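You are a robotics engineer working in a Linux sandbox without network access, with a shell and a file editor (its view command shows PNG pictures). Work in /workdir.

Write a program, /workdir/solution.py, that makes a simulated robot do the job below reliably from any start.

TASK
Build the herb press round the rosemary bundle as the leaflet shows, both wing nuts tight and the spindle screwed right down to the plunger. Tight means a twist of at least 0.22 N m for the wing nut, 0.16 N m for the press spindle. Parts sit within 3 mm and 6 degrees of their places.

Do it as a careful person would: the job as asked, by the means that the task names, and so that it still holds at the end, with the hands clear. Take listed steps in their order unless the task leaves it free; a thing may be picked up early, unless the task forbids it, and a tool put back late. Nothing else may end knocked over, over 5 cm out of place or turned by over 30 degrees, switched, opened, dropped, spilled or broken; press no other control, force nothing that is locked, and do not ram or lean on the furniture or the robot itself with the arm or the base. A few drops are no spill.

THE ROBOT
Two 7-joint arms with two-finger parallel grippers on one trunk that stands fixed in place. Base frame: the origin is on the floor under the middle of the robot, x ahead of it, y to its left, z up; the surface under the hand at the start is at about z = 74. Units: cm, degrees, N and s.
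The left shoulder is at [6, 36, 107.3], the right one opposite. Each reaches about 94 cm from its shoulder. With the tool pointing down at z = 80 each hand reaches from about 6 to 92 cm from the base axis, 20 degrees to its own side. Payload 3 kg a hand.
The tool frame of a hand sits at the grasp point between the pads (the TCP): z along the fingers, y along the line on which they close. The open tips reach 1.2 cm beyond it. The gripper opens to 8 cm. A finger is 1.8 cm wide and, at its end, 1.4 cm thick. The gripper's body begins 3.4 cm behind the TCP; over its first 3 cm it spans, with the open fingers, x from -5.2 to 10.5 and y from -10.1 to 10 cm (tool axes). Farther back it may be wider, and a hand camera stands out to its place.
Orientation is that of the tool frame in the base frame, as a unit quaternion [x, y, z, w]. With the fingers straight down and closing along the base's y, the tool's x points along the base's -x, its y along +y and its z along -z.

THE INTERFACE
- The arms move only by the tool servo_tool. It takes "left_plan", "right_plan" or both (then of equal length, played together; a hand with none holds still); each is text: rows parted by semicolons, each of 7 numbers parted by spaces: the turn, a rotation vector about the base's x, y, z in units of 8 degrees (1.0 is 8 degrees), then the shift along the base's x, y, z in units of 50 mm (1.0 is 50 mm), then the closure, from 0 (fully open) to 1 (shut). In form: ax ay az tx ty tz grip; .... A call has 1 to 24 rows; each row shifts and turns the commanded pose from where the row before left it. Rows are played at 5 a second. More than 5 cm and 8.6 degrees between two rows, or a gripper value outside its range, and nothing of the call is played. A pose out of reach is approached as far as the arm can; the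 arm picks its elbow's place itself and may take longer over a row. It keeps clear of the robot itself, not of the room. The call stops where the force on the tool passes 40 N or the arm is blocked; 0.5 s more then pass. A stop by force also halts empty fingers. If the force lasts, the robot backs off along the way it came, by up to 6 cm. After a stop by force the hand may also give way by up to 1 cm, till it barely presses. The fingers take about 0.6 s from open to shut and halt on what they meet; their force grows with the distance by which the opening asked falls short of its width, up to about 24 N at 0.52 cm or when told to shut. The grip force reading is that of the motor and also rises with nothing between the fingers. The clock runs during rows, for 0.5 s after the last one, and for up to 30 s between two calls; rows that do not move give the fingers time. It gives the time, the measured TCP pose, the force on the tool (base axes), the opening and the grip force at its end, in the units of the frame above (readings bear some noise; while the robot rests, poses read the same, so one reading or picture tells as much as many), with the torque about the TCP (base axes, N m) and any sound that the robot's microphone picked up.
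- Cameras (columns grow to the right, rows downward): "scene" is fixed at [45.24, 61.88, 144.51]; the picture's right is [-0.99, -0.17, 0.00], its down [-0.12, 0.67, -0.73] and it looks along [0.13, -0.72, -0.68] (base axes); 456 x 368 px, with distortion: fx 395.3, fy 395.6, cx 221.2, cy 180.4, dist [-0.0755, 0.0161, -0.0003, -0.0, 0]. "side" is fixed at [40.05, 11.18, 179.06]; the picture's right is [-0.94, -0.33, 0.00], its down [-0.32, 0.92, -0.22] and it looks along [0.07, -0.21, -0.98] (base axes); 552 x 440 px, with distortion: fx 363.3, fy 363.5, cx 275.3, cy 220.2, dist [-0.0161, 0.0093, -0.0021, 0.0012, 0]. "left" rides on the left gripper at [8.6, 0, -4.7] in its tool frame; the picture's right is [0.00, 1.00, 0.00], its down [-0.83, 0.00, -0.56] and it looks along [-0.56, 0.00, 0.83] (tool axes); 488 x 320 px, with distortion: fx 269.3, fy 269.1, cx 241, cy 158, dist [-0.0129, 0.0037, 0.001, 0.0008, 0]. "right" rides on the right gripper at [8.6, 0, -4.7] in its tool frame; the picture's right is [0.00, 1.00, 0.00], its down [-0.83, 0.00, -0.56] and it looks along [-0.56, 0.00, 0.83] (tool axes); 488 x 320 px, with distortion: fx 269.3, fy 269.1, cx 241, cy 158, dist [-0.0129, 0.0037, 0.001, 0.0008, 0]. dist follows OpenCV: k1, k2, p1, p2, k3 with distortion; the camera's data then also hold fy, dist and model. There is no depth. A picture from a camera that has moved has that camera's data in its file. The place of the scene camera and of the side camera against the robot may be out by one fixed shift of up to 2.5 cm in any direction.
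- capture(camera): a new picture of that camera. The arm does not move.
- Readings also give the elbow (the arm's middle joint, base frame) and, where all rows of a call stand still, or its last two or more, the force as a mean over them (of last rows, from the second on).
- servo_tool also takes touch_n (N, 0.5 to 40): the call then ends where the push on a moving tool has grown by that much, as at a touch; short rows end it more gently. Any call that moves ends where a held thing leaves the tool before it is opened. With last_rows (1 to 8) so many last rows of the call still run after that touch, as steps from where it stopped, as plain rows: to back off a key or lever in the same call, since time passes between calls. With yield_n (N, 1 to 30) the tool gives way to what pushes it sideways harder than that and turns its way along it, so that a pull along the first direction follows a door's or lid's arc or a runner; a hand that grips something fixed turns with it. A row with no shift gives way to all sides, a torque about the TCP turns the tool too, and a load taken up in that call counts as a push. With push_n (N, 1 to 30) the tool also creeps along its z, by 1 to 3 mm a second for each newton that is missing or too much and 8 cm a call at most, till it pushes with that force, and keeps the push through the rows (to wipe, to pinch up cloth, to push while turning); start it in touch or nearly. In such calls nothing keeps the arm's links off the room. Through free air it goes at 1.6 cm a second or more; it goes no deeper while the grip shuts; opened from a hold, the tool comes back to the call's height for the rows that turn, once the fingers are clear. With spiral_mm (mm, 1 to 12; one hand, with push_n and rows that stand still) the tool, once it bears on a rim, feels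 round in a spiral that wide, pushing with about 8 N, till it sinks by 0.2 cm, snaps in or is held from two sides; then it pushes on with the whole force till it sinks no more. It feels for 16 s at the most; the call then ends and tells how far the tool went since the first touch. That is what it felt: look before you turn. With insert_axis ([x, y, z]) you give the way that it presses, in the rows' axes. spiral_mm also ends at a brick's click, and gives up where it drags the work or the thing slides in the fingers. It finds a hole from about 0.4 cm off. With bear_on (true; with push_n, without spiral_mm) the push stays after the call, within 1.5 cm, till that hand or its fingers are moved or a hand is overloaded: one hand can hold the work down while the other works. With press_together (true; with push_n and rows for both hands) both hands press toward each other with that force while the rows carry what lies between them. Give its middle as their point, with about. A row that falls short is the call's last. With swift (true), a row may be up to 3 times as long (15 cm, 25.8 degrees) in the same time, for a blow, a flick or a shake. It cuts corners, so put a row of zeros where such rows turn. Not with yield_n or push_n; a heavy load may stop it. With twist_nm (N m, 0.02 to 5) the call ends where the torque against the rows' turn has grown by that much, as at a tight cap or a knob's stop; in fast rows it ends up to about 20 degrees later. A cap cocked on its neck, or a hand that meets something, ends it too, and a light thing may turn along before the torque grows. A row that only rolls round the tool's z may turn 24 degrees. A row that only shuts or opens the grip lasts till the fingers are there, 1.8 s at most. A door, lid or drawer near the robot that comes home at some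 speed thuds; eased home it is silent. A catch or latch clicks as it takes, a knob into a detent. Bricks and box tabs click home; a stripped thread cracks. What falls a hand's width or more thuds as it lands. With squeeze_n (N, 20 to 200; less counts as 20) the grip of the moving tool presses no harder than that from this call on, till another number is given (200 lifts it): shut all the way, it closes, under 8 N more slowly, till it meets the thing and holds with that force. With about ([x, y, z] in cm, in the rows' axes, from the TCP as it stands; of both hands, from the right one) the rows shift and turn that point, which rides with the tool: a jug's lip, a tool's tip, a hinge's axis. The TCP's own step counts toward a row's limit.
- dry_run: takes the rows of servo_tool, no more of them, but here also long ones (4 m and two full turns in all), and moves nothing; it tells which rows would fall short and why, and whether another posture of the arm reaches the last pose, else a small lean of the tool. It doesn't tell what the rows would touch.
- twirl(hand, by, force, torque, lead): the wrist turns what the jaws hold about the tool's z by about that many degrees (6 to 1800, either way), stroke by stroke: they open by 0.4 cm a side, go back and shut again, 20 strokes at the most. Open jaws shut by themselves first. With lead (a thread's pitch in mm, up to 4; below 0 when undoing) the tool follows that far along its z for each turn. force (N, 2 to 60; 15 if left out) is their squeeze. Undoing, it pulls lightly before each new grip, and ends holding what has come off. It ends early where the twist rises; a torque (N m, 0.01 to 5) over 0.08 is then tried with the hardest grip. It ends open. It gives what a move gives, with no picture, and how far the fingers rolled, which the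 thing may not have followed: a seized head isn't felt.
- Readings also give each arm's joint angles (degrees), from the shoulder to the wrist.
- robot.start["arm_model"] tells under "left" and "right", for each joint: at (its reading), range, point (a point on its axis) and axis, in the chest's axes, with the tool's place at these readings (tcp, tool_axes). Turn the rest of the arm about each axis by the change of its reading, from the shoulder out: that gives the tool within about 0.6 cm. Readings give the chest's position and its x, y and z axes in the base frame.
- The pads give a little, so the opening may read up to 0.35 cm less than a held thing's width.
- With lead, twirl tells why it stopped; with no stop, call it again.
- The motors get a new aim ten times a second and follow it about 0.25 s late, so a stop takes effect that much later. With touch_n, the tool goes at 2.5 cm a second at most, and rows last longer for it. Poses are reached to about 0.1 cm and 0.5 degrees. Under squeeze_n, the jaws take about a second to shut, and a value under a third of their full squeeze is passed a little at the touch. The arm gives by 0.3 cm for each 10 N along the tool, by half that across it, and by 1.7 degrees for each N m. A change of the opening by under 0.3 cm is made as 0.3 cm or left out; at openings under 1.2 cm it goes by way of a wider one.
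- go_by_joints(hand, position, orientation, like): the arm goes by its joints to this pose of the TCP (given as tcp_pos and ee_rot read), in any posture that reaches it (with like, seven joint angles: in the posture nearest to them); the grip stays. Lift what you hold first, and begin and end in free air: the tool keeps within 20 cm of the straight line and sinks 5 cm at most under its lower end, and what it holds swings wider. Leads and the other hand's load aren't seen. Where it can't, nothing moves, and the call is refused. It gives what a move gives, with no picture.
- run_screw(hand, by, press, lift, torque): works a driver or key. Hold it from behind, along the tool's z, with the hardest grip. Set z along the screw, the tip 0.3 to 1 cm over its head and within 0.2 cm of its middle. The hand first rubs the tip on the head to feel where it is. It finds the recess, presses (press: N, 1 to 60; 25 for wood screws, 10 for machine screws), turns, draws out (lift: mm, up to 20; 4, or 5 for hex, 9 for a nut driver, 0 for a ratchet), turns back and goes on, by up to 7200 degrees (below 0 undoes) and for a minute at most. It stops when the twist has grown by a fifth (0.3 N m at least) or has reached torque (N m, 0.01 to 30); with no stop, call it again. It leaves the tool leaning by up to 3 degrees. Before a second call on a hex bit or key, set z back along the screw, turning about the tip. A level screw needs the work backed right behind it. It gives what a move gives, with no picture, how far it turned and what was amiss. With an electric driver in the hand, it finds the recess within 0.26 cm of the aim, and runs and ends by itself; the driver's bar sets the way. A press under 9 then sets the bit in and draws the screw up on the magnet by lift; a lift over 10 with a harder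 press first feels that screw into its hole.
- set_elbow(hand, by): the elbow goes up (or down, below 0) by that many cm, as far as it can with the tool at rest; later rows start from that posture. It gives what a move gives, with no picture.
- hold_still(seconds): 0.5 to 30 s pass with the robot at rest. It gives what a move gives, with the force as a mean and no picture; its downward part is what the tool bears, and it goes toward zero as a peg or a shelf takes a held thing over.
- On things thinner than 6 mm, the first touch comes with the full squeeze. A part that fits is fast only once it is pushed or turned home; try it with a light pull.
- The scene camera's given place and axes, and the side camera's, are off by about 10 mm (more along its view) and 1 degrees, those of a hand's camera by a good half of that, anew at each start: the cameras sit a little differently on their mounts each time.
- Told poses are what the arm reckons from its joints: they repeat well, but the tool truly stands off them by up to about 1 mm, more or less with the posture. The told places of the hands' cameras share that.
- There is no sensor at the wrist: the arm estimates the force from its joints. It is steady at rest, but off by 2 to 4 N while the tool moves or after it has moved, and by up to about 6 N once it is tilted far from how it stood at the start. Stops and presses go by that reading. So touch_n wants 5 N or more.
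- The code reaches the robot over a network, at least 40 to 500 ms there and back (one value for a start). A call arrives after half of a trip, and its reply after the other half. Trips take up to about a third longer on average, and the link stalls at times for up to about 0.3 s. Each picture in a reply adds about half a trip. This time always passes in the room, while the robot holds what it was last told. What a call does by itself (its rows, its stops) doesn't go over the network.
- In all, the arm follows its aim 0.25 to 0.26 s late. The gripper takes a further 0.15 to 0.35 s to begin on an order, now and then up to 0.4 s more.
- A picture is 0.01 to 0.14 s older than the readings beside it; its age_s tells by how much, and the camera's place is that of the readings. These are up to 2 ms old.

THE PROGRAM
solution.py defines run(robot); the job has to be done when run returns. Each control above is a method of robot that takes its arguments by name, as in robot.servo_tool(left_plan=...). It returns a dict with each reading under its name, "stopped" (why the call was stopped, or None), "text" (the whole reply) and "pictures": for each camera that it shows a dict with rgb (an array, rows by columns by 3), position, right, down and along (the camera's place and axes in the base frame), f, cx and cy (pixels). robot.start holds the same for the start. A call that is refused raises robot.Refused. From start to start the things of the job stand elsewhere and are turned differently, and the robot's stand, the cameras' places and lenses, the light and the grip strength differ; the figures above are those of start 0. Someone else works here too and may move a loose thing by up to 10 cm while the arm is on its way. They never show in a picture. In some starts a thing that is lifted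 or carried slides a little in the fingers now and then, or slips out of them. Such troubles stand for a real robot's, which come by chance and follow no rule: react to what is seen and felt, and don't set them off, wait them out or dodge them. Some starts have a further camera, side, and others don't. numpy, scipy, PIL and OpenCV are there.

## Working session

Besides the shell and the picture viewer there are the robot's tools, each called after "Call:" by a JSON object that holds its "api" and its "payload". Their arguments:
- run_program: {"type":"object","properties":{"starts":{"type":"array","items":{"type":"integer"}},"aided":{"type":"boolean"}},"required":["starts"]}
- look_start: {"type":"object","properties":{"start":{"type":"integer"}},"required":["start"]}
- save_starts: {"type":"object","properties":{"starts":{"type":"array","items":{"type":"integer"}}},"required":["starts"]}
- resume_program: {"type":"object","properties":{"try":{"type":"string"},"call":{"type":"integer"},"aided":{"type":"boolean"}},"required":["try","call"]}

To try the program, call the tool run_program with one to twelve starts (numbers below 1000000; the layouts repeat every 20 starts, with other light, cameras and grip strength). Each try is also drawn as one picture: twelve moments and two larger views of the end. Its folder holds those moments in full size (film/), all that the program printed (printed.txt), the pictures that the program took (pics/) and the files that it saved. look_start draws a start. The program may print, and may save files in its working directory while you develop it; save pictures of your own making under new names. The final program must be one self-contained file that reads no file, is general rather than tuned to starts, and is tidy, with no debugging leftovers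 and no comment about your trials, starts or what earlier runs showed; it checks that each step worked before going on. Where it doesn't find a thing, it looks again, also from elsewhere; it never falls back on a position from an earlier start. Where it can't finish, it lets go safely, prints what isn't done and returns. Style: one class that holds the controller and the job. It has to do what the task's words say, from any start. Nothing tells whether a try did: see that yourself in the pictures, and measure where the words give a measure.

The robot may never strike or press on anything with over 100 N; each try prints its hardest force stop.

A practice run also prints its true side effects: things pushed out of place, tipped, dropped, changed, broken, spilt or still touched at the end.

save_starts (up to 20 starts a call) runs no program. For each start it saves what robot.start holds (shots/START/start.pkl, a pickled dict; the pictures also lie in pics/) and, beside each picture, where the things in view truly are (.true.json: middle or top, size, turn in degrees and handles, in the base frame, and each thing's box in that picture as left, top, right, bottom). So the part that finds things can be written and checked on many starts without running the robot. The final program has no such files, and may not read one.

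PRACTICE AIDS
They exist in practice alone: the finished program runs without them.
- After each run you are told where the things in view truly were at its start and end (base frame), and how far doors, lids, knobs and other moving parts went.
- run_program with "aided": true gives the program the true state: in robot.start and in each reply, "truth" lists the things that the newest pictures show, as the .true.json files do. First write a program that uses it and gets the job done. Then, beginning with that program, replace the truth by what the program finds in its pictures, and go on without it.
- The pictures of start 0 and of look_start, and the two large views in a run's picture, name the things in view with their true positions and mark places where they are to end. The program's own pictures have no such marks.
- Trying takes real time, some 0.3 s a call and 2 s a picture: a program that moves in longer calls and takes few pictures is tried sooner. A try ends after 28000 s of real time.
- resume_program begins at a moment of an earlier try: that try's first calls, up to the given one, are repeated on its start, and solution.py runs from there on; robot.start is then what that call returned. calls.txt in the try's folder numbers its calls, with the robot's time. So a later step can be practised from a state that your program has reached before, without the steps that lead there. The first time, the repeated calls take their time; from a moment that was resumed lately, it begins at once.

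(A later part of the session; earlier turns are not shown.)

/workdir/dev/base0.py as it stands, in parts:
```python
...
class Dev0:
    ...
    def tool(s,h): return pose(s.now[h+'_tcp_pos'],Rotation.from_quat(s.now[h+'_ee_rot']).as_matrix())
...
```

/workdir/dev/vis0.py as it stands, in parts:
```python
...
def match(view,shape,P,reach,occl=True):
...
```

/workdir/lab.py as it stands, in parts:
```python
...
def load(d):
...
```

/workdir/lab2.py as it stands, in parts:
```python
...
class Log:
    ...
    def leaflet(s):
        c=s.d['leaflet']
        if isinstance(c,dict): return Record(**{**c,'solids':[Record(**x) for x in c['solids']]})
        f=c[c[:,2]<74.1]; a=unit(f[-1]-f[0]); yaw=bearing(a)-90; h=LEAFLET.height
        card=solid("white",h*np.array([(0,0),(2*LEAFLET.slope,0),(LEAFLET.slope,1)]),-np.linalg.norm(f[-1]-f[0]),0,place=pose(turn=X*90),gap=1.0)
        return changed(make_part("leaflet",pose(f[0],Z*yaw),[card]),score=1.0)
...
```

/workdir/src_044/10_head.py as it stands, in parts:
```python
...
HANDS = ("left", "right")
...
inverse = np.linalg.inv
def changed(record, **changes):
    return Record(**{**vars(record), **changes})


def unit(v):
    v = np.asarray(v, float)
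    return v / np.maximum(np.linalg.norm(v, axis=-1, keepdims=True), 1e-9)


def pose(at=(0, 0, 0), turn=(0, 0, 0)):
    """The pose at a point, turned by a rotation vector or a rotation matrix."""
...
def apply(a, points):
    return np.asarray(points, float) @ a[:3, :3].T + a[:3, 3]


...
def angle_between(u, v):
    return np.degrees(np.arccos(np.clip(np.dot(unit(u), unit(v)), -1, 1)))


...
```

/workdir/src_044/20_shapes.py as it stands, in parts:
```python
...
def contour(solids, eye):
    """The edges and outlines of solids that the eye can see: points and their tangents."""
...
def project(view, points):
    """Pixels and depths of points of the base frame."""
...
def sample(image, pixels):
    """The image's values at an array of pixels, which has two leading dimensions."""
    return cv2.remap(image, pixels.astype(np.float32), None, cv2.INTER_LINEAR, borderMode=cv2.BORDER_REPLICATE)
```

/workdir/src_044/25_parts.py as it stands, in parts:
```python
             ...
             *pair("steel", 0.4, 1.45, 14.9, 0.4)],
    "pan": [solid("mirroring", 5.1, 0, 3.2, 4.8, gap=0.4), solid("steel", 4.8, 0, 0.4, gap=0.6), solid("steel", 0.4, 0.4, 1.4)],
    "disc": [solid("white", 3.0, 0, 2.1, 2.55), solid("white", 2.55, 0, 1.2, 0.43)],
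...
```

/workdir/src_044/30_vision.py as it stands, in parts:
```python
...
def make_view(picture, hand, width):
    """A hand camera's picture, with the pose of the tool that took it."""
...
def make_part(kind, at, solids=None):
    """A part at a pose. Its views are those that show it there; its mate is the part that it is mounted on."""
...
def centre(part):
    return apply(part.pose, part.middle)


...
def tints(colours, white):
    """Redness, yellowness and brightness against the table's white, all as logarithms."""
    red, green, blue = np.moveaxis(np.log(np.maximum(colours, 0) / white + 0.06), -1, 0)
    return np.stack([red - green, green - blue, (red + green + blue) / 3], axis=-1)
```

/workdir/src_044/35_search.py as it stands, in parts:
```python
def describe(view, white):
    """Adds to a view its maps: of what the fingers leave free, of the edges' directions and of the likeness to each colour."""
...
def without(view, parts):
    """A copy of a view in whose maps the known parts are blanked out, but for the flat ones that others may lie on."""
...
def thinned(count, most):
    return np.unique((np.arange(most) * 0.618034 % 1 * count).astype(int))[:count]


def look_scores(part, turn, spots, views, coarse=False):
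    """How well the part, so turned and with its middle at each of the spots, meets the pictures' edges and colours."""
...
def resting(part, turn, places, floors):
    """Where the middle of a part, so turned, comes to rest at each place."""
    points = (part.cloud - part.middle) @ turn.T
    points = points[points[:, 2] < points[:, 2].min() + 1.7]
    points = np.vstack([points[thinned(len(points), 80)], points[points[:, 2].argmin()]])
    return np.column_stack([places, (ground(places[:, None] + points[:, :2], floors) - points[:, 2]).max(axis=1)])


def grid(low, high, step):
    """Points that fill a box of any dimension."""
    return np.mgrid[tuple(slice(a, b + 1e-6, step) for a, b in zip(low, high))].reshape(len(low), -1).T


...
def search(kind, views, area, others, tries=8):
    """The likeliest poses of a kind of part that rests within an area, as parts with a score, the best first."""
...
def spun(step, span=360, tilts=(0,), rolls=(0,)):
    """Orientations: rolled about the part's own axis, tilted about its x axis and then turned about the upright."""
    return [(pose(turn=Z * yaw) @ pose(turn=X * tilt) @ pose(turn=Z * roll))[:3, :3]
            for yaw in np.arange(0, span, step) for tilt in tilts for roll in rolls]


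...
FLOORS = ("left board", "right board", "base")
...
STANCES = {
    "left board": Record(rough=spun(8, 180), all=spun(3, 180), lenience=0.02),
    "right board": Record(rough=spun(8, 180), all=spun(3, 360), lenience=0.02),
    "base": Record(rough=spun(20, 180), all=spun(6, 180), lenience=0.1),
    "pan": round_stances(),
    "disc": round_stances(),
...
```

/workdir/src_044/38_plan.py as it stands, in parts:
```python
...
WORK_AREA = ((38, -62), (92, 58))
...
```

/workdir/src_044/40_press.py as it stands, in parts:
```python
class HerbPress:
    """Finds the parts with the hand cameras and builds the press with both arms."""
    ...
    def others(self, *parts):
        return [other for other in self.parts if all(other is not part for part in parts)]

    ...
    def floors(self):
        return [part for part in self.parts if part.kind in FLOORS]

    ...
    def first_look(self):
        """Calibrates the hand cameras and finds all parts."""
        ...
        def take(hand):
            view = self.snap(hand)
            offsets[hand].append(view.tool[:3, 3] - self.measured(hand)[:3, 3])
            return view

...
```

```bash
cd /workdir && cat runs/044_start1019/pics/090_left.json | head -c 900; echo; cat src/30_vision.py | sed -n 1,140p; grep -n "WORK_AREA\|^SURVEY\|BOARD_LOADS" -A3 src/38_plan.py | head -40
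```

```text
{"position": [44.17, 26.0, 111.93], "right": [-0.0946, 0.9955, -0.0022], "down": [0.8804, 0.0846, 0.4667], "along": [0.4647, 0.0421, -0.8844], "f": 269.3, "cx": 241.0, "cy": 158.0, "fy": 269.1, "dist": [-0.0129, 0.0037, 0.001, 0.0008, 0], "model": "radial", "age_s": 0.023}
CAMERA = frame([8.6, 0, -4.7], [-0.5625, 0, 0.8268], Y)


def finger_boxes(width):
    """The two fingers at an opening, as low and high corners of boxes in the tool's frame."""
    links = [(0.9, 0, 1.42, -0.7, 1.2), (1.0, 0.2, 2.0, -2.0, -0.7), (1.1, 0.3, 2.65, -3.4, -2.0)]
    return np.sort([[(-half, side * (width / 2 + inner), z0), (half, side * (width / 2 + outer), z1)]
                    for half, inner, outer, z0, z1 in links for side in (-1, 1)], axis=1)


def pad_edges():
    """The tip and side edges of the open pads, in the tool's frame: points and tangents."""
    tips = [(0.9, side * y, 0.984) for side in (-1, 1) for y in np.linspace(4.2, 4.75, 6)]
    sides = [(0.9, side * 4.947, z) for side in (-1, 1) for z in np.linspace(-0.4, 0.8, 7)]
    return np.array(tips + sides), np.array([Y] * len(tips) + [Z] * len(sides))


def make_view(picture, hand, width):
    """A hand camera's picture, with the pose of the tool that took it."""
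    axes = np.column_stack([picture["right"], picture["down"], picture["along"]])
    told = pose(picture["position"], Rotation.from_matrix(axes).as_matrix())
    image = cv2.GaussianBlur(picture["rgb"].astype(np.float32), (0, 0), 0.7)
    return Record(hand=hand, tool=told @ inverse(CAMERA), eye=told, width=width, image=image,
                  fingers=[block(*box.T.ravel()) for box in finger_boxes(width)],
                  focal=np.array([picture["f"], picture.get("fy", picture["f"])]),
                  centre=np.array([picture["cx"], picture["cy"]]), dist=np.array(picture.get("dist", np.zeros(5)), float))


def rays(view, pixels):
    """The directions of pixels in the camera's frame."""
    matrix = np.array([[view.focal[0], 0, view.centre[0]], [0, view.focal[1], view.centre[1]], [0, 0, 1]])
    flat = cv2.undistortPoints(np.asarray(pixels, float)[:, None], matrix, view.dist)[:, 0]
    return unit(np.column_stack([flat, np.ones(len(flat))]))


def features(view):
    """Rays and descriptors of the distinct spots in a picture, without those on the fingers."""
    grey = cv2.normalize(view.image.mean(axis=2), None, 0, 255, cv2.NORM_MINMAX).astype(np.uint8)
    spots, codes = cv2.SIFT_create(700, contrastThreshold=0.015, enable_precise_upscale=True).detectAndCompute(grey, None)
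    if len(spots) < 2:
        return Record(rays=np.zeros((0, 3)), codes=np.zeros((0, 128)), sizes=np.zeros(0))
    ways = rays(view, [spot.pt for spot in spots])
    free = ~hidden(view.fingers, apply(CAMERA, 30 * ways), CAMERA[:3, 3], grow=1.0)
    return Record(rays=ways[free], codes=np.sqrt(codes / codes.sum(axis=1, keepdims=True))[free],
                  sizes=np.array([spot.size for spot in spots])[free])


def skew_error(a, b, baseline):
    """By how many pixels two rays from the ends of a baseline miss each other."""
    across_a, across_b = np.cross(baseline, a), np.cross(baseline, b)
    return 270 * (across_a * b).sum(axis=-1) / np.sqrt((across_a ** 2).sum(axis=-1) + (across_b ** 2).sum(axis=-1) + 1e-9)


def ray_depths(a, b, gap):
    """How far along two rays, whose starts lie a gap apart, they come nearest."""
    cosine, along_a, along_b = (a * b).sum(axis=-1), (a * gap).sum(axis=-1), (b * gap).sum(axis=-1)
    sine2 = np.maximum(1 - cosine ** 2, 1e-9)
    return (along_a - cosine * along_b) / sine2, (cosine * along_a - along_b) / sine2


def pair_features(views, found, mount, band, ratio):
    """The spots that two views share: the views' numbers, the rays and the spot's size."""
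    pairs = []
    for i, j in combinations(range(len(views)), 2):
        one, other = views[i].tool @ mount, views[j].tool @ mount
        gap = other[:3, 3] - one[:3, 3]
        if np.linalg.norm(gap) < 5 or min(len(found[i].rays), len(found[j].rays)) < 2:
            continue
        unlike = np.sqrt(np.maximum(2 - 2 * found[i].codes @ found[j].codes.T, 0))
        p, q = np.nonzero(unlike < 0.62)
        a, b = found[i].rays[p] @ one[:3, :3].T, found[j].rays[q] @ other[:3, :3].T
        possible = (np.abs(skew_error(a, b, unit(gap))) < band) & (np.min(ray_depths(a, b, gap), axis=0) > 10)
        table = np.full(unlike.shape, 0.62)
        table[p[possible], q[possible]] = unlike[p[possible], q[possible]]
        best, second = np.partition(table, 1, axis=1)[:, :2].T
        partner = table.argmin(axis=1)
        for k in np.nonzero((best < ratio * second) & (table.argmin(axis=0)[partner] == np.arange(len(best))))[0]:
            pairs.append((i, j, found[i].rays[k], found[j].rays[partner[k]], max(found[i].sizes[k], found[j].sizes[partner[k]])))
    return [np.array(column) for column in zip(*pairs)]


def calibrate(views):
    """Finds how a camera sits on its hand, and the points in space that its views share."""
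    found = [features(view) for view in views]
    tools = np.array([view.tool for view in views])
    change = np.zeros(6)

    def lines(trial):
        eyes = tools @ CAMERA @ pose(trial[:3], trial[3:])
        return (np.einsum("nij,nj->ni", eyes[first, :3, :3], a), np.einsum("nij,nj->ni", eyes[second, :3, :3], b),
                eyes[first, :3, 3], eyes[second, :3, 3] - eyes[first, :3, 3])

    def misses(trial):
        u, v, _, gap = lines(trial)
        return np.concatenate([skew_error(u, v, unit(gap)) / np.sqrt(1 + (sizes / 5) ** 2), 0.5 * trial])

    for band, ratio, scales in ((14, 0.72, (3, 1)), (2.5, 0.85, (1, 0.4))):
        pairs = pair_features(views, found, CAMERA @ pose(change[:3], change[3:]), band, ratio)
        if not pairs:
            return CAMERA, np.zeros((0, 3))
        first, second, a, b, sizes = pairs
        for scale in scales:
            change = least_squares(misses, change, loss="cauchy", f_scale=scale, max_nfev=20).x
    u, v, start, gap = lines(change)
    sharp = (np.abs(misses(change)[:-6]) < 0.7) & ((u * v).sum(axis=1) < 0.985)
    return CAMERA @ pose(change[:3], change[3:]), (start + u * ray_depths(u, v, gap)[0][:, None])[sharp]


def make_part(kind, at, solids=None):
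    """A part at a pose. Its views are those that show it there; its mate is the part that it is mounted on."""
    solids = solids or SHAPES[kind]
    points = np.vstack([s.points for s in solids])
    middle = (points.min(axis=0) + points.max(axis=0)) / 2
    standing = solids[1:] if kind in FLOORS else solids
    return Record(kind=kind, solids=solids, pose=at, middle=middle, radius=np.linalg.norm(points - middle, axis=1).max(),
                  cloud=np.vstack([points] + [s.skin for s in standing]), score=0.0, views=[], mate=None,
                  boxes=np.array([[s.points.min(axis=0), s.points.max(axis=0)] for s in solids]))


def joined(parts):
    """Several parts as one, in the frame of the first."""
    solids = []
    for part in parts:
        at = inverse(parts[0].pose) @ part.pose
        solids += [changed(s, place=at @ s.place, back=inverse(at @ s.place), skin=apply(at, s.skin), points=apply(at, s.points),
                           tangents=s.tangents @ at[:3, :3].T) for s in part.solids]
    return make_part(parts[0].kind, parts[0].pose, solids)


def centre(part):
    return apply(part.pose, part.middle)


def in_sight(view, points, others=()):
    """Tells which points of the base frame the picture shows, with the fingers and other parts in the way."""
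    eye = view.eye[:3, 3]
    pixels, depth = project(view, points)
    seen = (depth > 3) & (pixels > 3).all(axis=1) & (pixels < np.array(view.image.shape[1::-1]) - 4).all(axis=1)
    if not seen.any():
        return seen
201:BOARD_LOADS = {"left board": ("pan", "disc", "bundle", "plunger", "tube"),
202-               "right board": ("sleeve", "sleeve", "crossbar", "spindle", "nut", "nut")}
203-TAPS = 0.15 * np.array([0 * X, X, -X, Y, -Y])
204-PARKED = {hand: hand_down([45, 48 * side, 104]) for hand, side in SIDE.items()}
205:WORK_AREA = ((38, -62), (92, 58))
206:SURVEY = [((44, 26, 112), (64, 28), None), ((58, 50, 108), (66, 28), None), ((72, 44, 113), (74, 36), -Y),
207-          ((76, 22, 113), (74, 16), -Y), ((66, 22, 104), (68, -2), None), ((44, 16, 108), (64, 0), None),
208-          ((56, 8, 108), (70, 30), None)]
209:SURVEY_ORDER = {"left": (0, 1, 2, 3, 4, 5, 6), "right": (6, 5, 4, 1, 2, 3, 0)}
```

```bash
cd /workdir && cat lab2.py; cat > t92.py <<'E'
import json,glob,os,numpy as np,cv2
d='runs/044_start1019/pics/'
fs=sorted(glob.glob(d+'*.json'),key=lambda f:int(os.path.basename(f).split('_')[0]))
T=np.array([59.6,51.4,77.5]); out=[]
for f in fs:
    if 'scene' in f or 'side' in f: continue
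    j=json.load(open(f)); r=T-np.array(j['position']); z=r@j['along']
    u=j['cx']+j['f']*(r@j['right'])/z; v=j['cy']+j['f']*(r@j['down'])/z
    if z>0 and 10<u<478 and 10<v<310: out.append((os.path.basename(f)[:-5],round(z),int(u),int(v)))
print(len(out),out[:45])
tiles=[]
for n,z,u,v in out[:24]:
    im=cv2.imread(d+n+'.png'); h=int(270*7/z)
    c=cv2.getRectSubPix(im,(2*h,2*h),(u,v)); c=cv2.resize(c,(200,200),interpolation=cv2.INTER_CUBIC); cv2.putText(c,f'{n} {z}',(2,12),0,.4,(0,255,255)); tiles.append(c)
while len(tiles)%6: tiles.append(tiles[0]*0)
cv2.imwrite('v.png',np.vstack([np.hstack(tiles[i:i+6]) for i in range(0,len(tiles),6)]))
E
python t92.py
```

```text
import pickle,glob,sys,os,time
for f in sorted(glob.glob('/workdir/src/*.py')): exec(compile(open(f).read(),f,'exec'))
TRUE = {'base':'press base','pan':'drip pan','disc':'drain disc','tube':'sieve tube','bundle':'rosemary bundle','plunger':'red plunger','crossbar':'wooden crossbar','sleeve':'black sleeve','nut':'wing nut','spindle':'press spindle'}
np.set_printoptions(precision=2,suppress=True,linewidth=200)
def r2(v,n=2): return '['+' '.join(f'{x:.{n}f}' for x in np.ravel(v))+']'
class Log:
    def __init__(s,run):
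        s.dir=sorted(glob.glob(f'/workdir/runs/{run}'))[-1]
        s.d=pickle.load(open(s.dir+'/log.pkl','rb')); s.raw=s.d['views']; s.cache={}
    def view(s,k):
        if k not in s.cache:
            l=s.raw[k]; pic=dict(l['pic']); pic['rgb']=cv2.imdecode(pic['rgb'],1)
            v=make_view(pic,l['hand'],l['width']); v.rgb=pic['rgb']
            v.tool=shifted(v.tool,-s.d['bias'][v.hand]); v.eye=v.tool@s.d['mounts'][v.hand]; describe(v,s.d['white'][v.hand]); v.no=k
            s.cache[k]=v
        return s.cache[k]
    def parts(s,k):
        out=[make_part(kind,p.copy()) if kind!='leaflet' else s.leaflet() for kind,p,m in s.raw[k]['parts']]
        for p,(_,_,m) in zip(out,s.raw[k]['parts']): p.score=1.0; p.mate=out[0] if m else None
        if out and all(p.kind!='leaflet' for p in out): out.append(s.leaflet())
        return out
    def leaflet(s):
        c=s.d['leaflet']
        if isinstance(c,dict): return Record(**{**c,'solids':[Record(**x) for x in c['solids']]})
        f=c[c[:,2]<74.1]; a=unit(f[-1]-f[0]); yaw=bearing(a)-90; h=LEAFLET.height
        card=solid("white",h*np.array([(0,0),(2*LEAFLET.slope,0),(LEAFLET.slope,1)]),-np.linalg.norm(f[-1]-f[0]),0,place=pose(turn=X*90),gap=1.0)
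        return changed(make_part("leaflet",pose(f[0],Z*yaw),[card]),score=1.0)
    def truth(s,k,kind,near):
        l=[t for t in s.raw[k]['truth'] or [] if t['name']==TRUE[kind]]
        return min(l,key=lambda t:np.linalg.norm(np.subtract(t['centre'],near))) if l else None
    def press(s,k):
        class R: start={'left_tcp_pos':[45,48,104],'right_tcp_pos':[45,-48,104],'left_ee_rot':[0,1,0,0],'right_ee_rot':[0,1,0,0],'text':''}
        p=HerbPress(R()); p.parts=s.parts(k); p.mounts=s.d['mounts']; p.in_reach=lambda *a:True; p.working=s.raw[k]['hand']
        return p
def draw(v,parts,sc=2,crop=None,pad=10,size=None,others=None):
    im=cv2.resize((255*(v.rgb[:,:,::-1]/255.)**0.75).astype(np.uint8),None,fx=sc,fy=sc,interpolation=cv2.INTER_CUBIC); U=[]
    for p in parts:
        e=visible_edges(v,p,parts if others is None else others)
        if not len(e[0]): continue
        m=match_edges(v,p.pose,*e,1)
        if crop is None or p is crop: U.append(m.pixels)
        for u,o,w in zip(m.pixels,m.offset,m.met):
            cv2.circle(im,tuple(np.round(((u+.5)*sc-.5)*4).astype(int)),4,(0,255,0) if w>0.3 else (0,0,255),-1,cv2.LINE_AA,2)
    if crop is not None and U:
        U=np.vstack(U); c=(U.min(0)+U.max(0))/2; r=(U.max(0)-U.min(0)).max()/2+pad
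        im=cv2.getRectSubPix(im,(int(2*r*sc),)*2,tuple(c*sc))
    if size: im=cv2.resize(im,(size,size),interpolation=cv2.INTER_AREA)
    return im[::-1,::-1].copy()
def tile(ims,cols,name):
    h,w=max(i.shape[0] for i in ims),max(i.shape[1] for i in ims)
    ims=[np.pad(i,((0,h-i.shape[0]),(0,w-i.shape[1]),(0,0))) for i in ims]
    while len(ims)%cols: ims.append(np.zeros_like(ims[0]))
    cv2.imwrite(f'/workdir/v/{name}.png',np.vstack([np.hstack(ims[i:i+cols]) for i in range(0,len(ims),cols)]))
def label(im,t): return cv2.putText(im,str(t),(4,16),0,0.55,(0,255,255),1,cv2.LINE_AA)
import re
def closer_calls(L,kind):
    """(start n, guess centre, view numbers, result line) of each look_closer."""
    lines=open(L.dir+'/out.txt').read().split('\n'); out=[]
    for i,l in enumerate(lines):
        m=re.search(r'> look_closer '+kind+r' \[(\S+) (\S+) (\S+)\].* n=(\d+)',l)
        if not m: continue
        res=next((x for x in lines[i:] if '< look_closer' in x),'')
        cnt=next((int(re.search(r'list(\d+)',x).group(1)) for x in lines[i:] if '< look_round' in x),0)
        n=int(m.group(4)); ks=[k for k,r in enumerate(L.raw) if r['n']>n][:cnt]
        if ks: out.append((n,np.array([float(m.group(j)) for j in (1,2,3)]),ks,res.strip()))
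    return out
333 [('000_left', 31, 372, 93), ('004_left', 38, 394, 131), ('008_left', 39, 406, 155), ('012_right', 57, 442, 276), ('016_left', 33, 122, 276), ('031_left', 48, 356, 225), ('040_left', 28, 461, 231), ('043_left', 37, 266, 301), ('046_left', 26, 444, 42), ('048_left', 40, 392, 212), ('051_left', 50, 260, 266), ('082_left', 38, 317, 297), ('087_left', 38, 394, 132), ('090_left', 39, 407, 155), ('095_right', 57, 446, 275), ('097_left', 32, 122, 277), ('112_left', 48, 354, 226), ('147_left', 38, 393, 131), ('150_left', 39, 406, 156), ('154_right', 57, 444, 276), ('157_left', 32, 122, 276), ('171_left', 47, 357, 226), ('195_right', 48, 449, 282), ('218_right', 47, 442, 276), ('246_left', 17, 363, 244), ('251_left', 16, 368, 260), ('266_left', 28, 462, 230), ('269_left', 37, 264, 300), ('271_left', 25, 449, 41), ('273_left', 40, 393, 212), ('276_left', 50, 259, 268), ('284_left', 37, 318, 300), ('303_left', 39, 292, 307), ('307_left', 38, 394, 131), ('310_left', 39, 405, 155), ('315_right', 57, 443, 277), ('317_left', 33, 124, 276), ('331_left', 47, 356, 228), ('340_left', 38, 456, 295), ('369_left', 38, 393, 132), ('372_left', 39, 406, 156), ('376_right', 57, 443, 277), ('378_left', 33, 123, 276), ('392_left', 47, 357, 227), ('423_left', 38, 459, 294)]
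```

View /workdir/v.png

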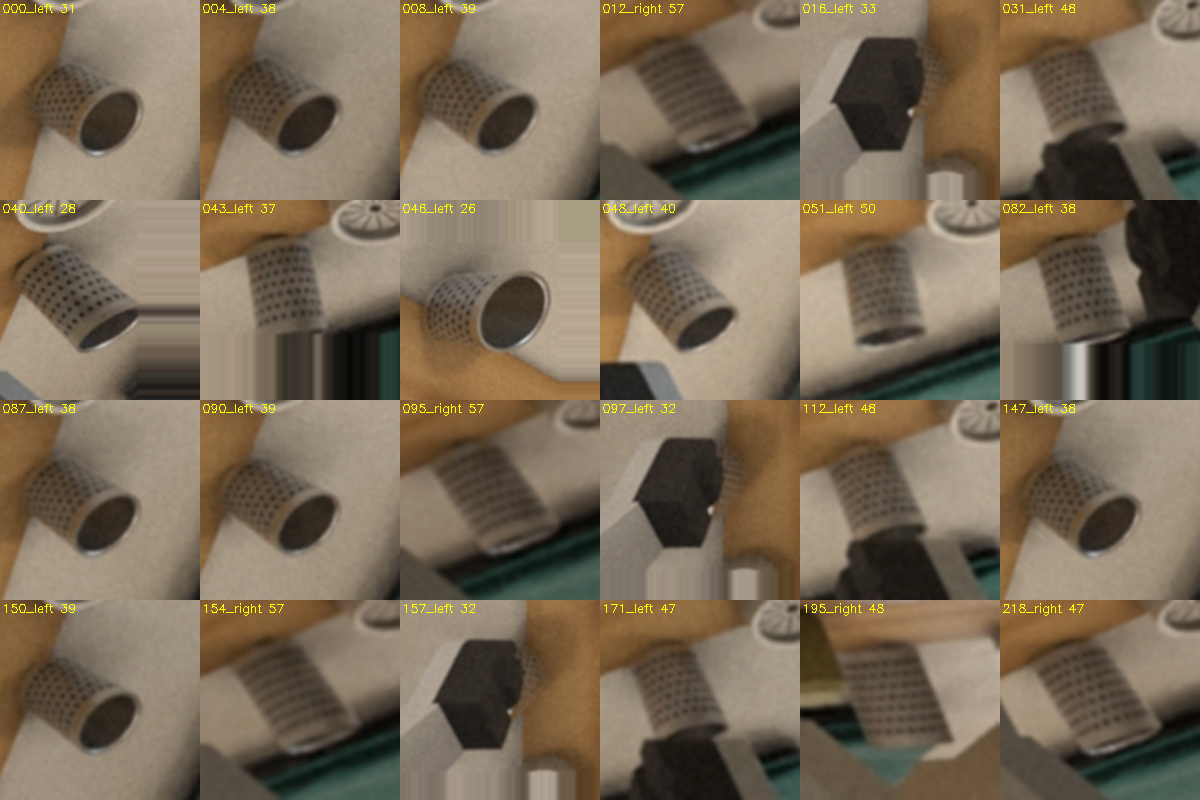

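```bash
cd /workdir && cat > lab3.py <<'E'
"""Offline access to a run without a log."""
import json
exec(open('/workdir/lab2.py').read())
from PIL import Image
def pics(run):
    d=f'/workdir/runs/{run}/pics/'
    fs=[os.path.basename(f)[:-5] for f in glob.glob(d+'*.json') if 'left' in f or 'right' in f]
    return d,sorted(fs,key=lambda f:int(f.split('_')[0]))
def raw_view(d,name,width=8):
    j=json.load(open(d+name+'.json')); j['rgb']=np.array(Image.open(d+name+'.png').convert('RGB'))
    v=make_view(j,name.split('_')[1],width); v.rgb=j['rgb']; v.name=name
    return v
def offline(run):
    d,fs=pics(run); fs=[f for f in fs if not f.startswith('000')]
    class R: start={'left_tcp_pos':[45,48,104],'right_tcp_pos':[45,-48,104],'left_ee_rot':[0,1,0,0],'right_ee_rot':[0,1,0,0],'text':''}
    p=HerbPress(R()); it=iter(fs); p.in_reach=lambda *a:True
    def snap(hand):
        v=raw_view(d,next(it)); assert v.hand==hand; p.last=v; p.seen.append(v); return v
    p.seen=[]; p.snap=snap; p.measured=lambda hand:p.last.tool
    p.survey=lambda take:[take(h) for _ in range(8) for h in HANDS]
    p.first_look()
    return p,d,fs
E
cat > t93.py <<'E'
exec(open('/workdir/lab3.py').read())
t=time.time(); p,d,fs=offline('044_start1019'); print(time.time()-t)
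for q in p.parts: print(q.kind,centre(q),round(q.score,2),round(angle_between(q.pose[:3,2],Z)))
pickle.dump(dict(parts=[(q.kind,q.pose,q.score) for q in p.parts],mounts=p.mounts,white=p.white),open('p1019.pkl','wb'))
views=p.seen; tube=p.part('tube'); others=p.others(tube)
mid=centre(p.part('left board'))[:2]
for f in search('tube',views,(mid-18,mid+18),others): print('guess',centre(f),round(f.score,2),round(angle_between(f.pose[:3,2],Z)))
T=np.array([59.6,51.4,77.5])
part=make_part('tube',np.eye(4)); blanked=[without(v,others) for v in views]
near=grid(T[:2]-1.2,T[:2]+1.2,0.4)
for turn in [np.eye(3)]+spun(45,tilts=[14]):
    s=resting(part,turn,near,p.floors()); e,c=look_scores(part,turn,s,blanked); k=((e+.05)*c).argmax(); print(turn[:,2],s[k],round(e[k],2),round(c[k],2))
places=grid(mid-18,mid+18,0.8); rough=np.zeros(len(places))
for turn in STANCES['tube'].rough:
    e,c=look_scores(part,turn,resting(part,turn,places,p.floors()),blanked); rough=np.maximum(rough,(np.maximum(e,0)+.05)*c)
for i in range(14):
    pl=places[rough.argmax()]; print(pl,round(rough.max(),3)); rough[np.linalg.norm(places-pl,axis=1)<2.5]=0
E
python t93.py; sed -n 140,255p src/30_vision.py
```

```text
57.31419658660889
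base [69.37  9.02 81.45] 0.88 0
left board [64.8  36.33 74.4 ] 0.94 0
right board [ 65.36 -21.15  76.15] 0.77 0
leaflet [97.78 15.96 87.04] 1.0 0
pan [62.27 25.69 76.37] 0.97 0
disc [50.31 48.43 75.87] 0.94 0
bundle [66.64 40.58 77.26] 0.72 0
plunger [76.59 30.9  76.57] 1.15 0
tube [47.   24.51 76.78] 0.33 85
sleeve [ 72.36 -19.21  80.36] 1.18 0
sleeve [ 72.31 -12.19  80.38] 1.09 0
crossbar [ 50.45 -11.43  75.83] 1.06 0
spindle [ 64.46 -34.8   75.92] 0.77 83
nut [ 60.1  -22.8   75.63] 0.79 91
nut [62.06 -6.39 74.78] 0.69 126
guess [47.02 25.57 76.23] 0.32 85
guess [46.91 29.95 76.98] 0.3 89
guess [46.9  34.24 76.87] 0.28 88
guess [46.89 36.74 77.03] 0.26 86
guess [68.51 19.55 76.17] 0.23 92
guess [63.61 18.75 75.73] 0.13 99
guess [72.92 19.15 75.49] 0.07 90
guess [72.19 19.13 75.21] 0.04 90
[0. 0. 1.] [59.6 51.4 77.8] 0.17 0.53
[ 0.   -0.24  0.97] [59.6  51.8  77.51] 0.12 0.53
[ 0.17 -0.17  0.97] [59.2  52.2  77.51] 0.1 0.57
[ 0.24 -0.    0.97] [58.8  51.   78.23] 0.1 0.58
[0.17 0.17 0.97] [59.2  51.   78.02] 0.17 0.58
[0.   0.24 0.97] [60.   51.4  77.53] 0.23 0.56
[-0.17  0.17  0.97] [60.   51.4  77.91] 0.18 0.54
[-0.24  0.    0.97] [59.6  51.   78.23] 0.15 0.59
[-0.17 -0.17  0.97] [59.6  51.   78.31] 0.14 0.56
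[46.8  30.33] 0.15
[74.   19.13] 0.148
[46.8  33.53] 0.147
[63.6  19.13] 0.145
[70.8  19.13] 0.141
[46.8  25.53] 0.138
[67.6  19.13] 0.134
[46.8  37.53] 0.129
[82.8  25.53] 0.121
[59.6  51.13] 0.121
[72.4  52.73] 0.118
[66.8  52.73] 0.116
[82.8  42.33] 0.115
[70.8  25.53] 0.114
        return seen
    back = inverse(view.tool)
    seen[seen] = ~hidden(view.fingers, apply(back, points[seen]), apply(back, eye), grow=0.15)
    for other in others:
        gap, way = centre(other) - eye, points - eye
        share = np.clip(way @ gap / (way ** 2).sum(axis=1), 0, 1)
        near = seen & (np.linalg.norm(way * share[:, None] - gap, axis=1) < other.radius)
        if near.any():
            back = inverse(other.pose)
            seen[near] = ~hidden(other.solids, apply(back, points[near]), apply(back, eye), grow=-0.03)
    return seen


def visible_edges(view, part, others):
    """The part's edge points that a view shows, and their tangents, in the part's frame."""
    points, tangents = contour(part.solids, apply(inverse(part.pose), view.eye[:3, 3]))
    world = apply(part.pose, points)
    broadside = np.abs((unit(world - view.eye[:3, 3]) * (tangents @ part.pose[:3, :3].T)).sum(axis=1)) < 0.92
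    seen = broadside & in_sight(view, world, [other for other in others if other is not part])
    return points[seen], tangents[seen]


def match_edges(view, at, points, tangents, reach):
    """Looks across each edge point of a part at a pose for the picture's edge within some pixels, more from near by."""
    world = apply(at, points)
    pixels, depth = project(view, world)
    zoom = np.clip(24 / depth.mean(), 1, 2.2)
    reach = reach * zoom
    along = unit(project(view, world + 0.02 * tangents @ at[:3, :3].T)[0] - pixels)
    across = along @ [[0, 1], [-1, 0]]
    steps = np.arange(-int(4 * reach) - 4, int(4 * reach) + 5) / 2
    line = pixels[:, None] + across[:, None] * steps[:, None]
    before, middle, after = (sample(view.image, line + along[:, None] * k) for k in (-1.2, 0, 1.2))
    profile = (before + middle + after) / 3
    slope = np.linalg.norm(profile[:, 2:] - profile[:, :-2], axis=2)
    drift = np.linalg.norm(after - before, axis=2)[:, 2:-2] / 2.4
    strength = np.maximum(slope[:, 1:-1] - drift, 0) / (profile[:, 2:-2].mean(axis=2) + 25)
    peaks = (slope[:, 1:-1] >= slope[:, :-2]) & (slope[:, 1:-1] > slope[:, 2:])
    merit = peaks * np.sqrt(strength) * np.exp(-0.5 * (steps[2:-2] / reach) ** 2)
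    row, k = np.arange(len(points)), merit.argmax(axis=1)
    low, top, high = slope[row, k], slope[row, k + 1], slope[row, k + 2]
    offset = steps[k + 2] + 0.25 * np.clip((low - high) / np.minimum(low - 2 * top + high, -1e-9), -2, 2)
    weight = peaks[row, k] * strength[row, k] ** 2 / (strength[row, k] ** 2 + 0.04 ** 2)
    pull = np.stack([((project(view, world + 0.01 * axis)[0] - pixels) * across).sum(axis=1) / 0.01 for axis in (X, Y, Z)], 1)
    return Record(world=world, pixels=pixels, offset=offset, pull=pull, weight=weight,
                  trust=weight / (1 + (offset / (0.6 * reach)) ** 2) / (0.7 * reach) ** 2,
                  met=weight * np.exp(-0.5 * (offset / (0.9 * zoom)) ** 2))


def levers(match, axes):
    """How a shift and a turn in the given axes move each matched point across its edge."""
    pull = match.pull @ axes[:3, :3]
    return np.hstack([pull, np.radians(np.cross(apply(inverse(axes), match.world), pull))])


def fit_pose(part, views, slack, others=(), axes=None, reaches=(4, 3, 2, 1.5, 1, 1)):
    """Moves a part onto its edges in the views, held by a slack in each of six ways; returns the share of edges met."""
    axes = pose(centre(part)) if axes is None else axes
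    stiffness, moved, matches = 1 / np.square(slack), np.zeros(6), []
    for count, reach in enumerate(reaches):
        if count % 3 == 0:
            edges = [(view, *visible_edges(view, part, others)) for view in views]
        matches = [match_edges(view, part.pose, points, tangents, reach) for view, points, tangents in edges if len(points)]
        system, force = np.diag(stiffness), -stiffness * moved
        for match in matches:
            rows = levers(match, axes)
            system += rows.T @ (rows * match.trust[:, None])
            force += rows.T @ (match.trust * match.offset)
        step = np.linalg.solve(system, force)
        moved += step
        part.pose = axes @ pose(step[:3], step[3:]) @ inverse(axes) @ part.pose
    met = np.concatenate([np.zeros(0)] + [match.met for match in matches])
    return met.sum() / max(len(met), 25)


def fit_mounts(parts, views, mounts, reaches=(2.5, 2, 1.5, 1.5, 1, 1, 1)):
    """Adjusts the cameras' mounts together with the parts' poses until all views agree."""
    size = 6 * (len(parts) + len(HANDS))
    stiffness = 1 / np.square(np.concatenate([[1, 1, 1, 10, 10, 10]] * len(parts) + [[0.3] * 6] * len(HANDS)))
    edges = [(view, k, *visible_edges(view, part, parts)) for view in views for k, part in enumerate(parts)]
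    for reach in reaches:
        system, force = np.diag(stiffness), np.zeros(size)
        for view, k, points, tangents in edges:
            if len(points):
                match = match_edges(view, parts[k].pose, points, tangents, reach)
                rows = np.hstack([levers(match, pose(centre(parts[k]))), -levers(match, view.eye)])
                cells = np.concatenate([6 * k + np.arange(6), 6 * (len(parts) + HANDS.index(view.hand)) + np.arange(6)])
                system[np.ix_(cells, cells)] += rows.T @ (rows * match.trust[:, None])
                force[cells] += rows.T @ (match.trust * match.offset)
        for view in views:
            if view.width > 7.9:
                match = match_edges(view, view.tool, *pad_edges(), reach)
                rows, weights = -levers(match, view.eye), 4 * match.trust
                cells = 6 * (len(parts) + HANDS.index(view.hand)) + np.arange(6)
                system[np.ix_(cells, cells)] += rows.T @ (rows * weights[:, None])
                force[cells] += rows.T @ (weights * match.offset)
        steps = np.linalg.solve(system, force).reshape(-1, 6)
        for part, step in zip(parts, steps):
            part.pose = shifted(turned(part.pose, step[3:], centre(part)), step[:3])
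        for hand, step in zip(HANDS, steps[len(parts):]):
            mounts[hand] = mounts[hand] @ pose(step[:3], step[3:])
        for view in views:
            view.eye = view.tool @ mounts[view.hand]


def table_white(views):
    """The colour in which a camera shows the bare table."""
    grid = np.array([(x, y, TABLE) for x in np.arange(45, 92, 2.0) for y in np.arange(-56, 57, 2.0)])
    colours = np.vstack([sample(view.image, project(view, grid[None])[0])[0][in_sight(view, grid)] for view in views])
    return np.median(colours[colours[:, 2] >= np.percentile(colours[:, 2], 65)], axis=0)


def tints(colours, white):
    """Redness, yellowness and brightness against the table's white, all as logarithms."""
    red, green, blue = np.moveaxis(np.log(np.maximum(colours, 0) / white + 0.06), -1, 0)
    return np.stack([red - green, green - blue, (red + green + blue) / 3], axis=-1)
```

```bash
cd /workdir && python - <<'E'
import re,glob,collections
miss=collections.Counter(); n=0; low=collections.defaultdict(list)
for f in sorted(glob.glob('runs/0[34]*/out.txt')):
    run=f.split('/')[1]
    L=open(f).read().split('\n')
    k=next((i for i,l in enumerate(L) if '< first_look' in l),None)
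    if k is None: continue
    n+=1
    for l in L[k+1:k+16]:
        m=re.match(r'\s+(\w+) \[(.*?)\] tilt (\S+) sc (\S+) ERR \[(.*?)\] ttilt (\d+)',l)
        if not m: continue
        e=sum(float(x)**2 for x in m.group(5).split())**.5
        low[m.group(1)].append(float(m.group(4)))
        if e>1.5: miss[m.group(1)]+=1; print(run,l.strip()[:110])
print(n,miss)
import numpy as np
for k,v in low.items(): print(k,np.percentile(v,[0,5,25,50]).round(2))
E
cat > t94.py <<'E'
exec(open('/workdir/lab3.py').read())
d,fs=pics('044_start1019'); S=pickle.load(open('p1019.pkl','rb'))
def view(n):
    v=raw_view(d,n); v.eye=v.tool@S['mounts'][v.hand]; describe(v,S['white'][v.hand]); return v
views=[view(n) for n in [f for f in fs if not f.startswith('000')][:16]]
parts=[changed(make_part(k,p),score=s) for k,p,s in S['parts'] if k not in('leaflet','tube')]
mid=centre(parts[1])[:2]
for area in ((mid-18,mid+18),WORK_AREA):
    t=time.time(); r=search('tube',views,area,parts,tries=40); print(len(r),time.time()-t)
    for f in r[:5]: print('guess',centre(f),round(f.score,2),round(angle_between(f.pose[:3,2],Z)))
E
python t94.py
```

```text
92 Counter()
base [0.84 0.91 0.96 0.99]
pan [0.72 0.81 0.89 0.94]
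disc [0.99 1.   1.05 1.1 ]
bundle [0.63 0.72 0.79 0.83]
plunger [0.96 1.02 1.1  1.15]
tube [0.7  0.75 0.84 0.91]
sleeve [0.78 1.14 1.2  1.25]
crossbar [1.   1.04 1.08 1.12]
spindle [0.69 0.73 0.78 0.81]
nut [0.5  0.74 0.79 0.79]
10 3.847126007080078
guess [59.6  51.   77.74] 0.85 20
guess [47.02 25.57 76.23] 0.32 85
guess [46.91 29.95 76.98] 0.3 89
guess [46.9  34.24 76.87] 0.28 88
guess [83.2  35.42 76.66] 0.27 85
38 16.028863668441772
guess [59.62 51.03 77.72] 0.83 20
guess [89.22 25.48 76.14] 0.5 88
guess [90.27 26.04 77.35] 0.49 89
guess [90.52 19.22 76.13] 0.48 87
guess [ 46.99 -27.15  76.89] 0.48 90
```

```bash
cd /workdir && cat > t95.py <<'E'
exec(open('/workdir/lab3.py').read())
def extra(view,white):
    dx, dy = (cv2.Sobel(view.image, -1, *order, scale=0.125) / (view.image + 25) for order in ((1, 0), (0, 1)))
    xx, yy, xy = (dx * dx).sum(axis=2), (dy * dy).sum(axis=2), (dx * dy).sum(axis=2)
    field = np.dstack([xx - yy, 2 * xy, xx + yy]) * (view.free / (xx + yy + 0.04 ** 2))[..., None]
    shades, wide = tints(view.image, white), cv2.GaussianBlur(field, (0, 0), 4)
    busy = np.clip((wide[..., 2] - np.hypot(wide[..., 0], wide[..., 1])) / 0.15, 0, 1)
    g=lambda m,s:np.exp(-0.5 * (((shades - np.float32(m)) / np.float32(s)) ** 2).sum(axis=2))
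    steel=view.likeness['steel']/255
    view.L={'old':view.likeness['mirroring']/255,'busy':0.15+0.85*busy,'busysteel':(0.2+0.8*busy)*(0.4+0.6*steel),
            'dark':np.maximum(g((0.03,0.06,-0.65),(0.1,0.16,0.4)),0.6*busy),'energy':np.clip(wide[...,2]/0.3,0,1)*(0.4+0.6*steel)}
    view.shades=shades; view.busy=busy
def scores(part,turn,spots,views):
    names=list(views[0].L); edges=np.zeros((len(spots),2)); iso=np.zeros(len(spots)); col=np.zeros((len(spots),len(names))); cw=np.zeros(len(spots))
    skin=part.solids[0].skin[thinned(len(part.solids[0].skin),31)]
    tiles = np.unique(np.floor((spots[:, :2] - spots[:, :2].min(axis=0)) / 14) @ [100, 1], return_inverse=True)[1]
    for tile_ in range(tiles.max() + 1):
        chosen = np.nonzero(tiles == tile_)[0]; middle = spots[chosen].mean(axis=0)
        at, shifts = pose(middle - turn @ part.middle, turn), (spots[chosen] - middle)[:, None]
        for view in views:
            pixel, depth = project(view, middle)
            margin = view.focal[0] * (part.radius + np.abs(shifts).max()) / max(depth, 1)
            if not 3 < depth < 62 or (np.abs(pixel - view.centre) > view.centre + margin).any(): continue
            points, tangents = contour(part.solids, apply(inverse(at), view.eye[:3, 3]))
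            some = thinned(len(points), 64); world = apply(at, points[some])
            du, dv = unit(project(view, world + 0.02 * tangents[some] @ turn.T)[0] - project(view, world)[0]).T
            pixels = project(view, world + shifts)[0]
            field, free = sample(view.fields[1 if depth < 14 else 0], pixels / 2), sample(view.free, pixels)
            met = field[..., 0] * (dv * dv - du * du) - field[..., 1] * 2 * du * dv
            edges[chosen] += np.mean([free * met, free], axis=2).T
            iso[chosen] += np.abs((free*met*(du+1j*dv)**2).mean(axis=1))
            pixels = project(view, apply(at, skin) + shifts)[0]; free = sample(view.free, pixels); cw[chosen]+=free.mean(1)
            for i,n in enumerate(names): col[chosen,i]+=(free*sample(np.float32(view.L[n]),pixels)).mean(1)
    least = min(0.6 * len(views), 1.2 + 0.25 * len(views))
    e=edges[:,0]/np.maximum(edges[:,1],least); a=iso/np.maximum(edges[:,1],least)
    return e,a,{n:col[:,i]/np.maximum(cw,least) for i,n in enumerate(names)}
def evaluate(name,views,parts,T):
    part=make_part('tube',np.eye(4)); floors=[p for p in parts if p.kind in FLOORS]; blanked=[without(v,parts) for v in views]
    places=grid(*WORK_AREA,0.8); maps={}
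    for turn in STANCES['tube'].rough:
        e,a,c=scores(part,turn,resting(part,turn,places,floors),blanked)
        for n in c:
            for en,ee in(('e',e),('i',e-0.7*a)):
                maps[n,en]=np.maximum(maps.get((n,en),0),(np.maximum(ee,0)+.05)*c[n])
    d=np.linalg.norm(places-T[:2],axis=1); s=f'{name:16}'
    for k,m in maps.items(): s+=f' {k[0][:5]}/{k[1]} {m[d<1.3].max()/m[d>4].max():.2f}'
    print(s,flush=True)
runs=sys.argv[1:]
for run in runs:
    if run=='1019':
        d,fs=pics('044_start1019'); S=pickle.load(open('p1019.pkl','rb')); views=[]
        for n in [f for f in fs if not f.startswith('000')][:16]:
            v=raw_view(d,n); v.eye=v.tool@S['mounts'][v.hand]; describe(v,S['white'][v.hand]); extra(v,S['white'][v.hand]); views.append(v)
        parts=[changed(make_part(k,p),score=s) for k,p,s in S['parts'] if k not in('leaflet','tube')]
        parts.append(changed(Log('042_start442').leaflet(),pose=np.eye(4)@pose([500,0,0])))
        evaluate(run,views,parts,np.array([59.6,51.4,77.5]))
    else:
        L=Log(run); views=[L.view(k) for k in range(16)]
        for v in views: extra(v,L.d['white'][v.hand])
        parts=L.parts(16); tube=next(p for p in parts if p.kind=='tube')
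        evaluate(run,views,[p for p in parts if p is not tube],centre(tube))
E
ls -d runs/04[12]_* | xargs -n1 basename | tr '\n' ' '; A=$(ls -d runs/041_* | xargs -n1 basename); B=$(ls -d runs/042_* | xargs -n1 basename); (OMP_NUM_THREADS=1 timeout 400 python t95.py 1019 $A > a.txt 2>&1 &) ; OMP_NUM_THREADS=1 timeout 400 python t95.py $B > b.txt 2>&1; sleep 15; echo; cat a.txt b.txt
```

```text
041_start420 041_start421 041_start422 041_start423 041_start424 041_start425 041_start426 041_start427 041_start428 041_start429 041_start430 041_start431 042_start432 042_start433 042_start434 042_start435 042_start436 042_start437 042_start438 042_start439 042_start440 042_start442 042_start446 042_start447 
1019             old/e 0.60 old/i 0.78 busy/e 0.82 busy/i 0.87 busys/e 0.78 busys/i 0.84 dark/e 0.95 dark/i 0.96 energ/e 0.74 energ/i 0.87
041_start420     old/e 2.11 old/i 3.09 busy/e 3.22 busy/i 3.58 busys/e 3.27 busys/i 3.98 dark/e 2.77 dark/i 3.83 energ/e 2.42 energ/i 3.74
041_start421     old/e 1.71 old/i 3.65 busy/e 3.51 busy/i 5.97 busys/e 2.44 busys/i 5.76 dark/e 3.13 dark/i 5.90 energ/e 1.59 energ/i 3.88
041_start422     old/e 1.82 old/i 2.92 busy/e 2.59 busy/i 4.75 busys/e 2.55 busys/i 4.18 dark/e 2.68 dark/i 4.84 energ/e 1.75 energ/i 4.21
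041_start423     old/e 2.21 old/i 3.00 busy/e 3.30 busy/i 5.15 busys/e 3.58 busys/i 4.56 dark/e 3.39 dark/i 5.07 energ/e 2.50 energ/i 3.63
041_start424     old/e 2.12 old/i 3.23 busy/e 3.21 busy/i 4.52 busys/e 3.32 busys/i 5.07 dark/e 3.17 dark/i 4.33 energ/e 2.95 energ/i 4.88
041_start425     old/e 2.06 old/i 3.02 busy/e 2.99 busy/i 4.55 busys/e 3.18 busys/i 4.69 dark/e 2.89 dark/i 4.63 energ/e 1.88 energ/i 4.03
041_start426     old/e 1.38 old/i 2.55 busy/e 2.08 busy/i 2.55 busys/e 2.72 busys/i 3.77 dark/e 1.91 dark/i 3.37 energ/e 2.23 energ/i 3.61
041_start427     old/e 1.64 old/i 3.03 busy/e 2.49 busy/i 3.56 busys/e 2.60 busys/i 4.05 dark/e 2.52 dark/i 3.77 energ/e 2.54 energ/i 3.54
041_start428     old/e 1.78 old/i 3.30 busy/e 2.81 busy/i 3.91 busys/e 3.42 busys/i 4.77 dark/e 2.94 dark/i 4.10 energ/e 2.53 energ/i 4.33
041_start429     old/e 1.55 old/i 2.74 busy/e 1.81 busy/i 2.64 busys/e 2.42 busys/i 4.37 dark/e 2.05 dark/i 3.01 energ/e 2.78 energ/i 3.96
041_start430     old/e 2.07 old/i 3.45 busy/e 2.33 busy/i 3.15 busys/e 3.22 busys/i 4.47 dark/e 2.58 dark/i 3.48 energ/e 2.47 energ/i 4.28
041_start431     old/e 2.32 old/i 2.75 busy/e 3.80 busy/i 5.76 busys/e 4.28 busys/i 5.07 dark/e 4.13 dark/i 5.29 energ/e 2.52 energ/i 5.47
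042_start432     old/e 1.70 old/i 3.50 busy/e 2.43 busy/i 3.75 busys/e 3.57 busys/i 5.94 dark/e 2.55 dark/i 4.26 energ/e 2.61 energ/i 4.50
042_start433     old/e 1.15 old/i 1.86 busy/e 1.79 busy/i 2.36 busys/e 1.52 busys/i 2.48 dark/e 1.92 dark/i 2.55 energ/e 1.05 energ/i 2.39
042_start434     old/e 1.61 old/i 2.40 busy/e 2.77 busy/i 3.48 busys/e 2.56 busys/i 3.22 dark/e 2.33 dark/i 3.43 energ/e 2.31 energ/i 2.91
042_start435     old/e 1.96 old/i 3.29 busy/e 3.72 busy/i 5.06 busys/e 4.01 busys/i 6.01 dark/e 2.97 dark/i 4.67 energ/e 2.93 energ/i 4.27
042_start436     old/e 2.68 old/i 3.31 busy/e 3.62 busy/i 5.37 busys/e 3.97 busys/i 4.89 dark/e 3.57 dark/i 5.30 energ/e 3.29 energ/i 4.72
042_start437     old/e 1.98 old/i 2.90 busy/e 3.33 busy/i 5.56 busys/e 3.77 busys/i 4.95 dark/e 3.01 dark/i 3.23 energ/e 3.20 energ/i 3.62
042_start438     old/e 2.52 old/i 3.51 busy/e 3.18 busy/i 5.00 busys/e 3.65 busys/i 5.54 dark/e 3.39 dark/i 5.22 energ/e 3.07 energ/i 4.54
042_start439     old/e 0.83 old/i 1.09 busy/e 1.25 busy/i 1.56 busys/e 1.59 busys/i 1.86 dark/e 1.24 dark/i 1.57 energ/e 1.09 energ/i 1.46
042_start440     old/e 1.99 old/i 3.53 busy/e 3.20 busy/i 3.87 busys/e 3.08 busys/i 4.38 dark/e 3.19 dark/i 4.12 energ/e 2.12 energ/i 3.98
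042_start442     old/e 2.02 old/i 3.25 busy/e 3.26 busy/i 5.25 busys/e 2.37 busys/i 4.04 dark/e 3.13 dark/i 5.57 energ/e 2.00 energ/i 3.82
042_start446     old/e 1.36 old/i 2.67 busy/e 1.88 busy/i 2.29 busys/e 2.02 busys/i 3.55 dark/e 1.75 dark/i 2.96 energ/e 2.02 energ/i 3.53
042_start447     old/e 1.56 old/i 3.41 busy/e 3.08 busy/i 3.79 busys/e 3.59 busys/i 5.35 dark/e 2.60 dark/i 4.05 energ/e 2.76 energ/i 4.39
```

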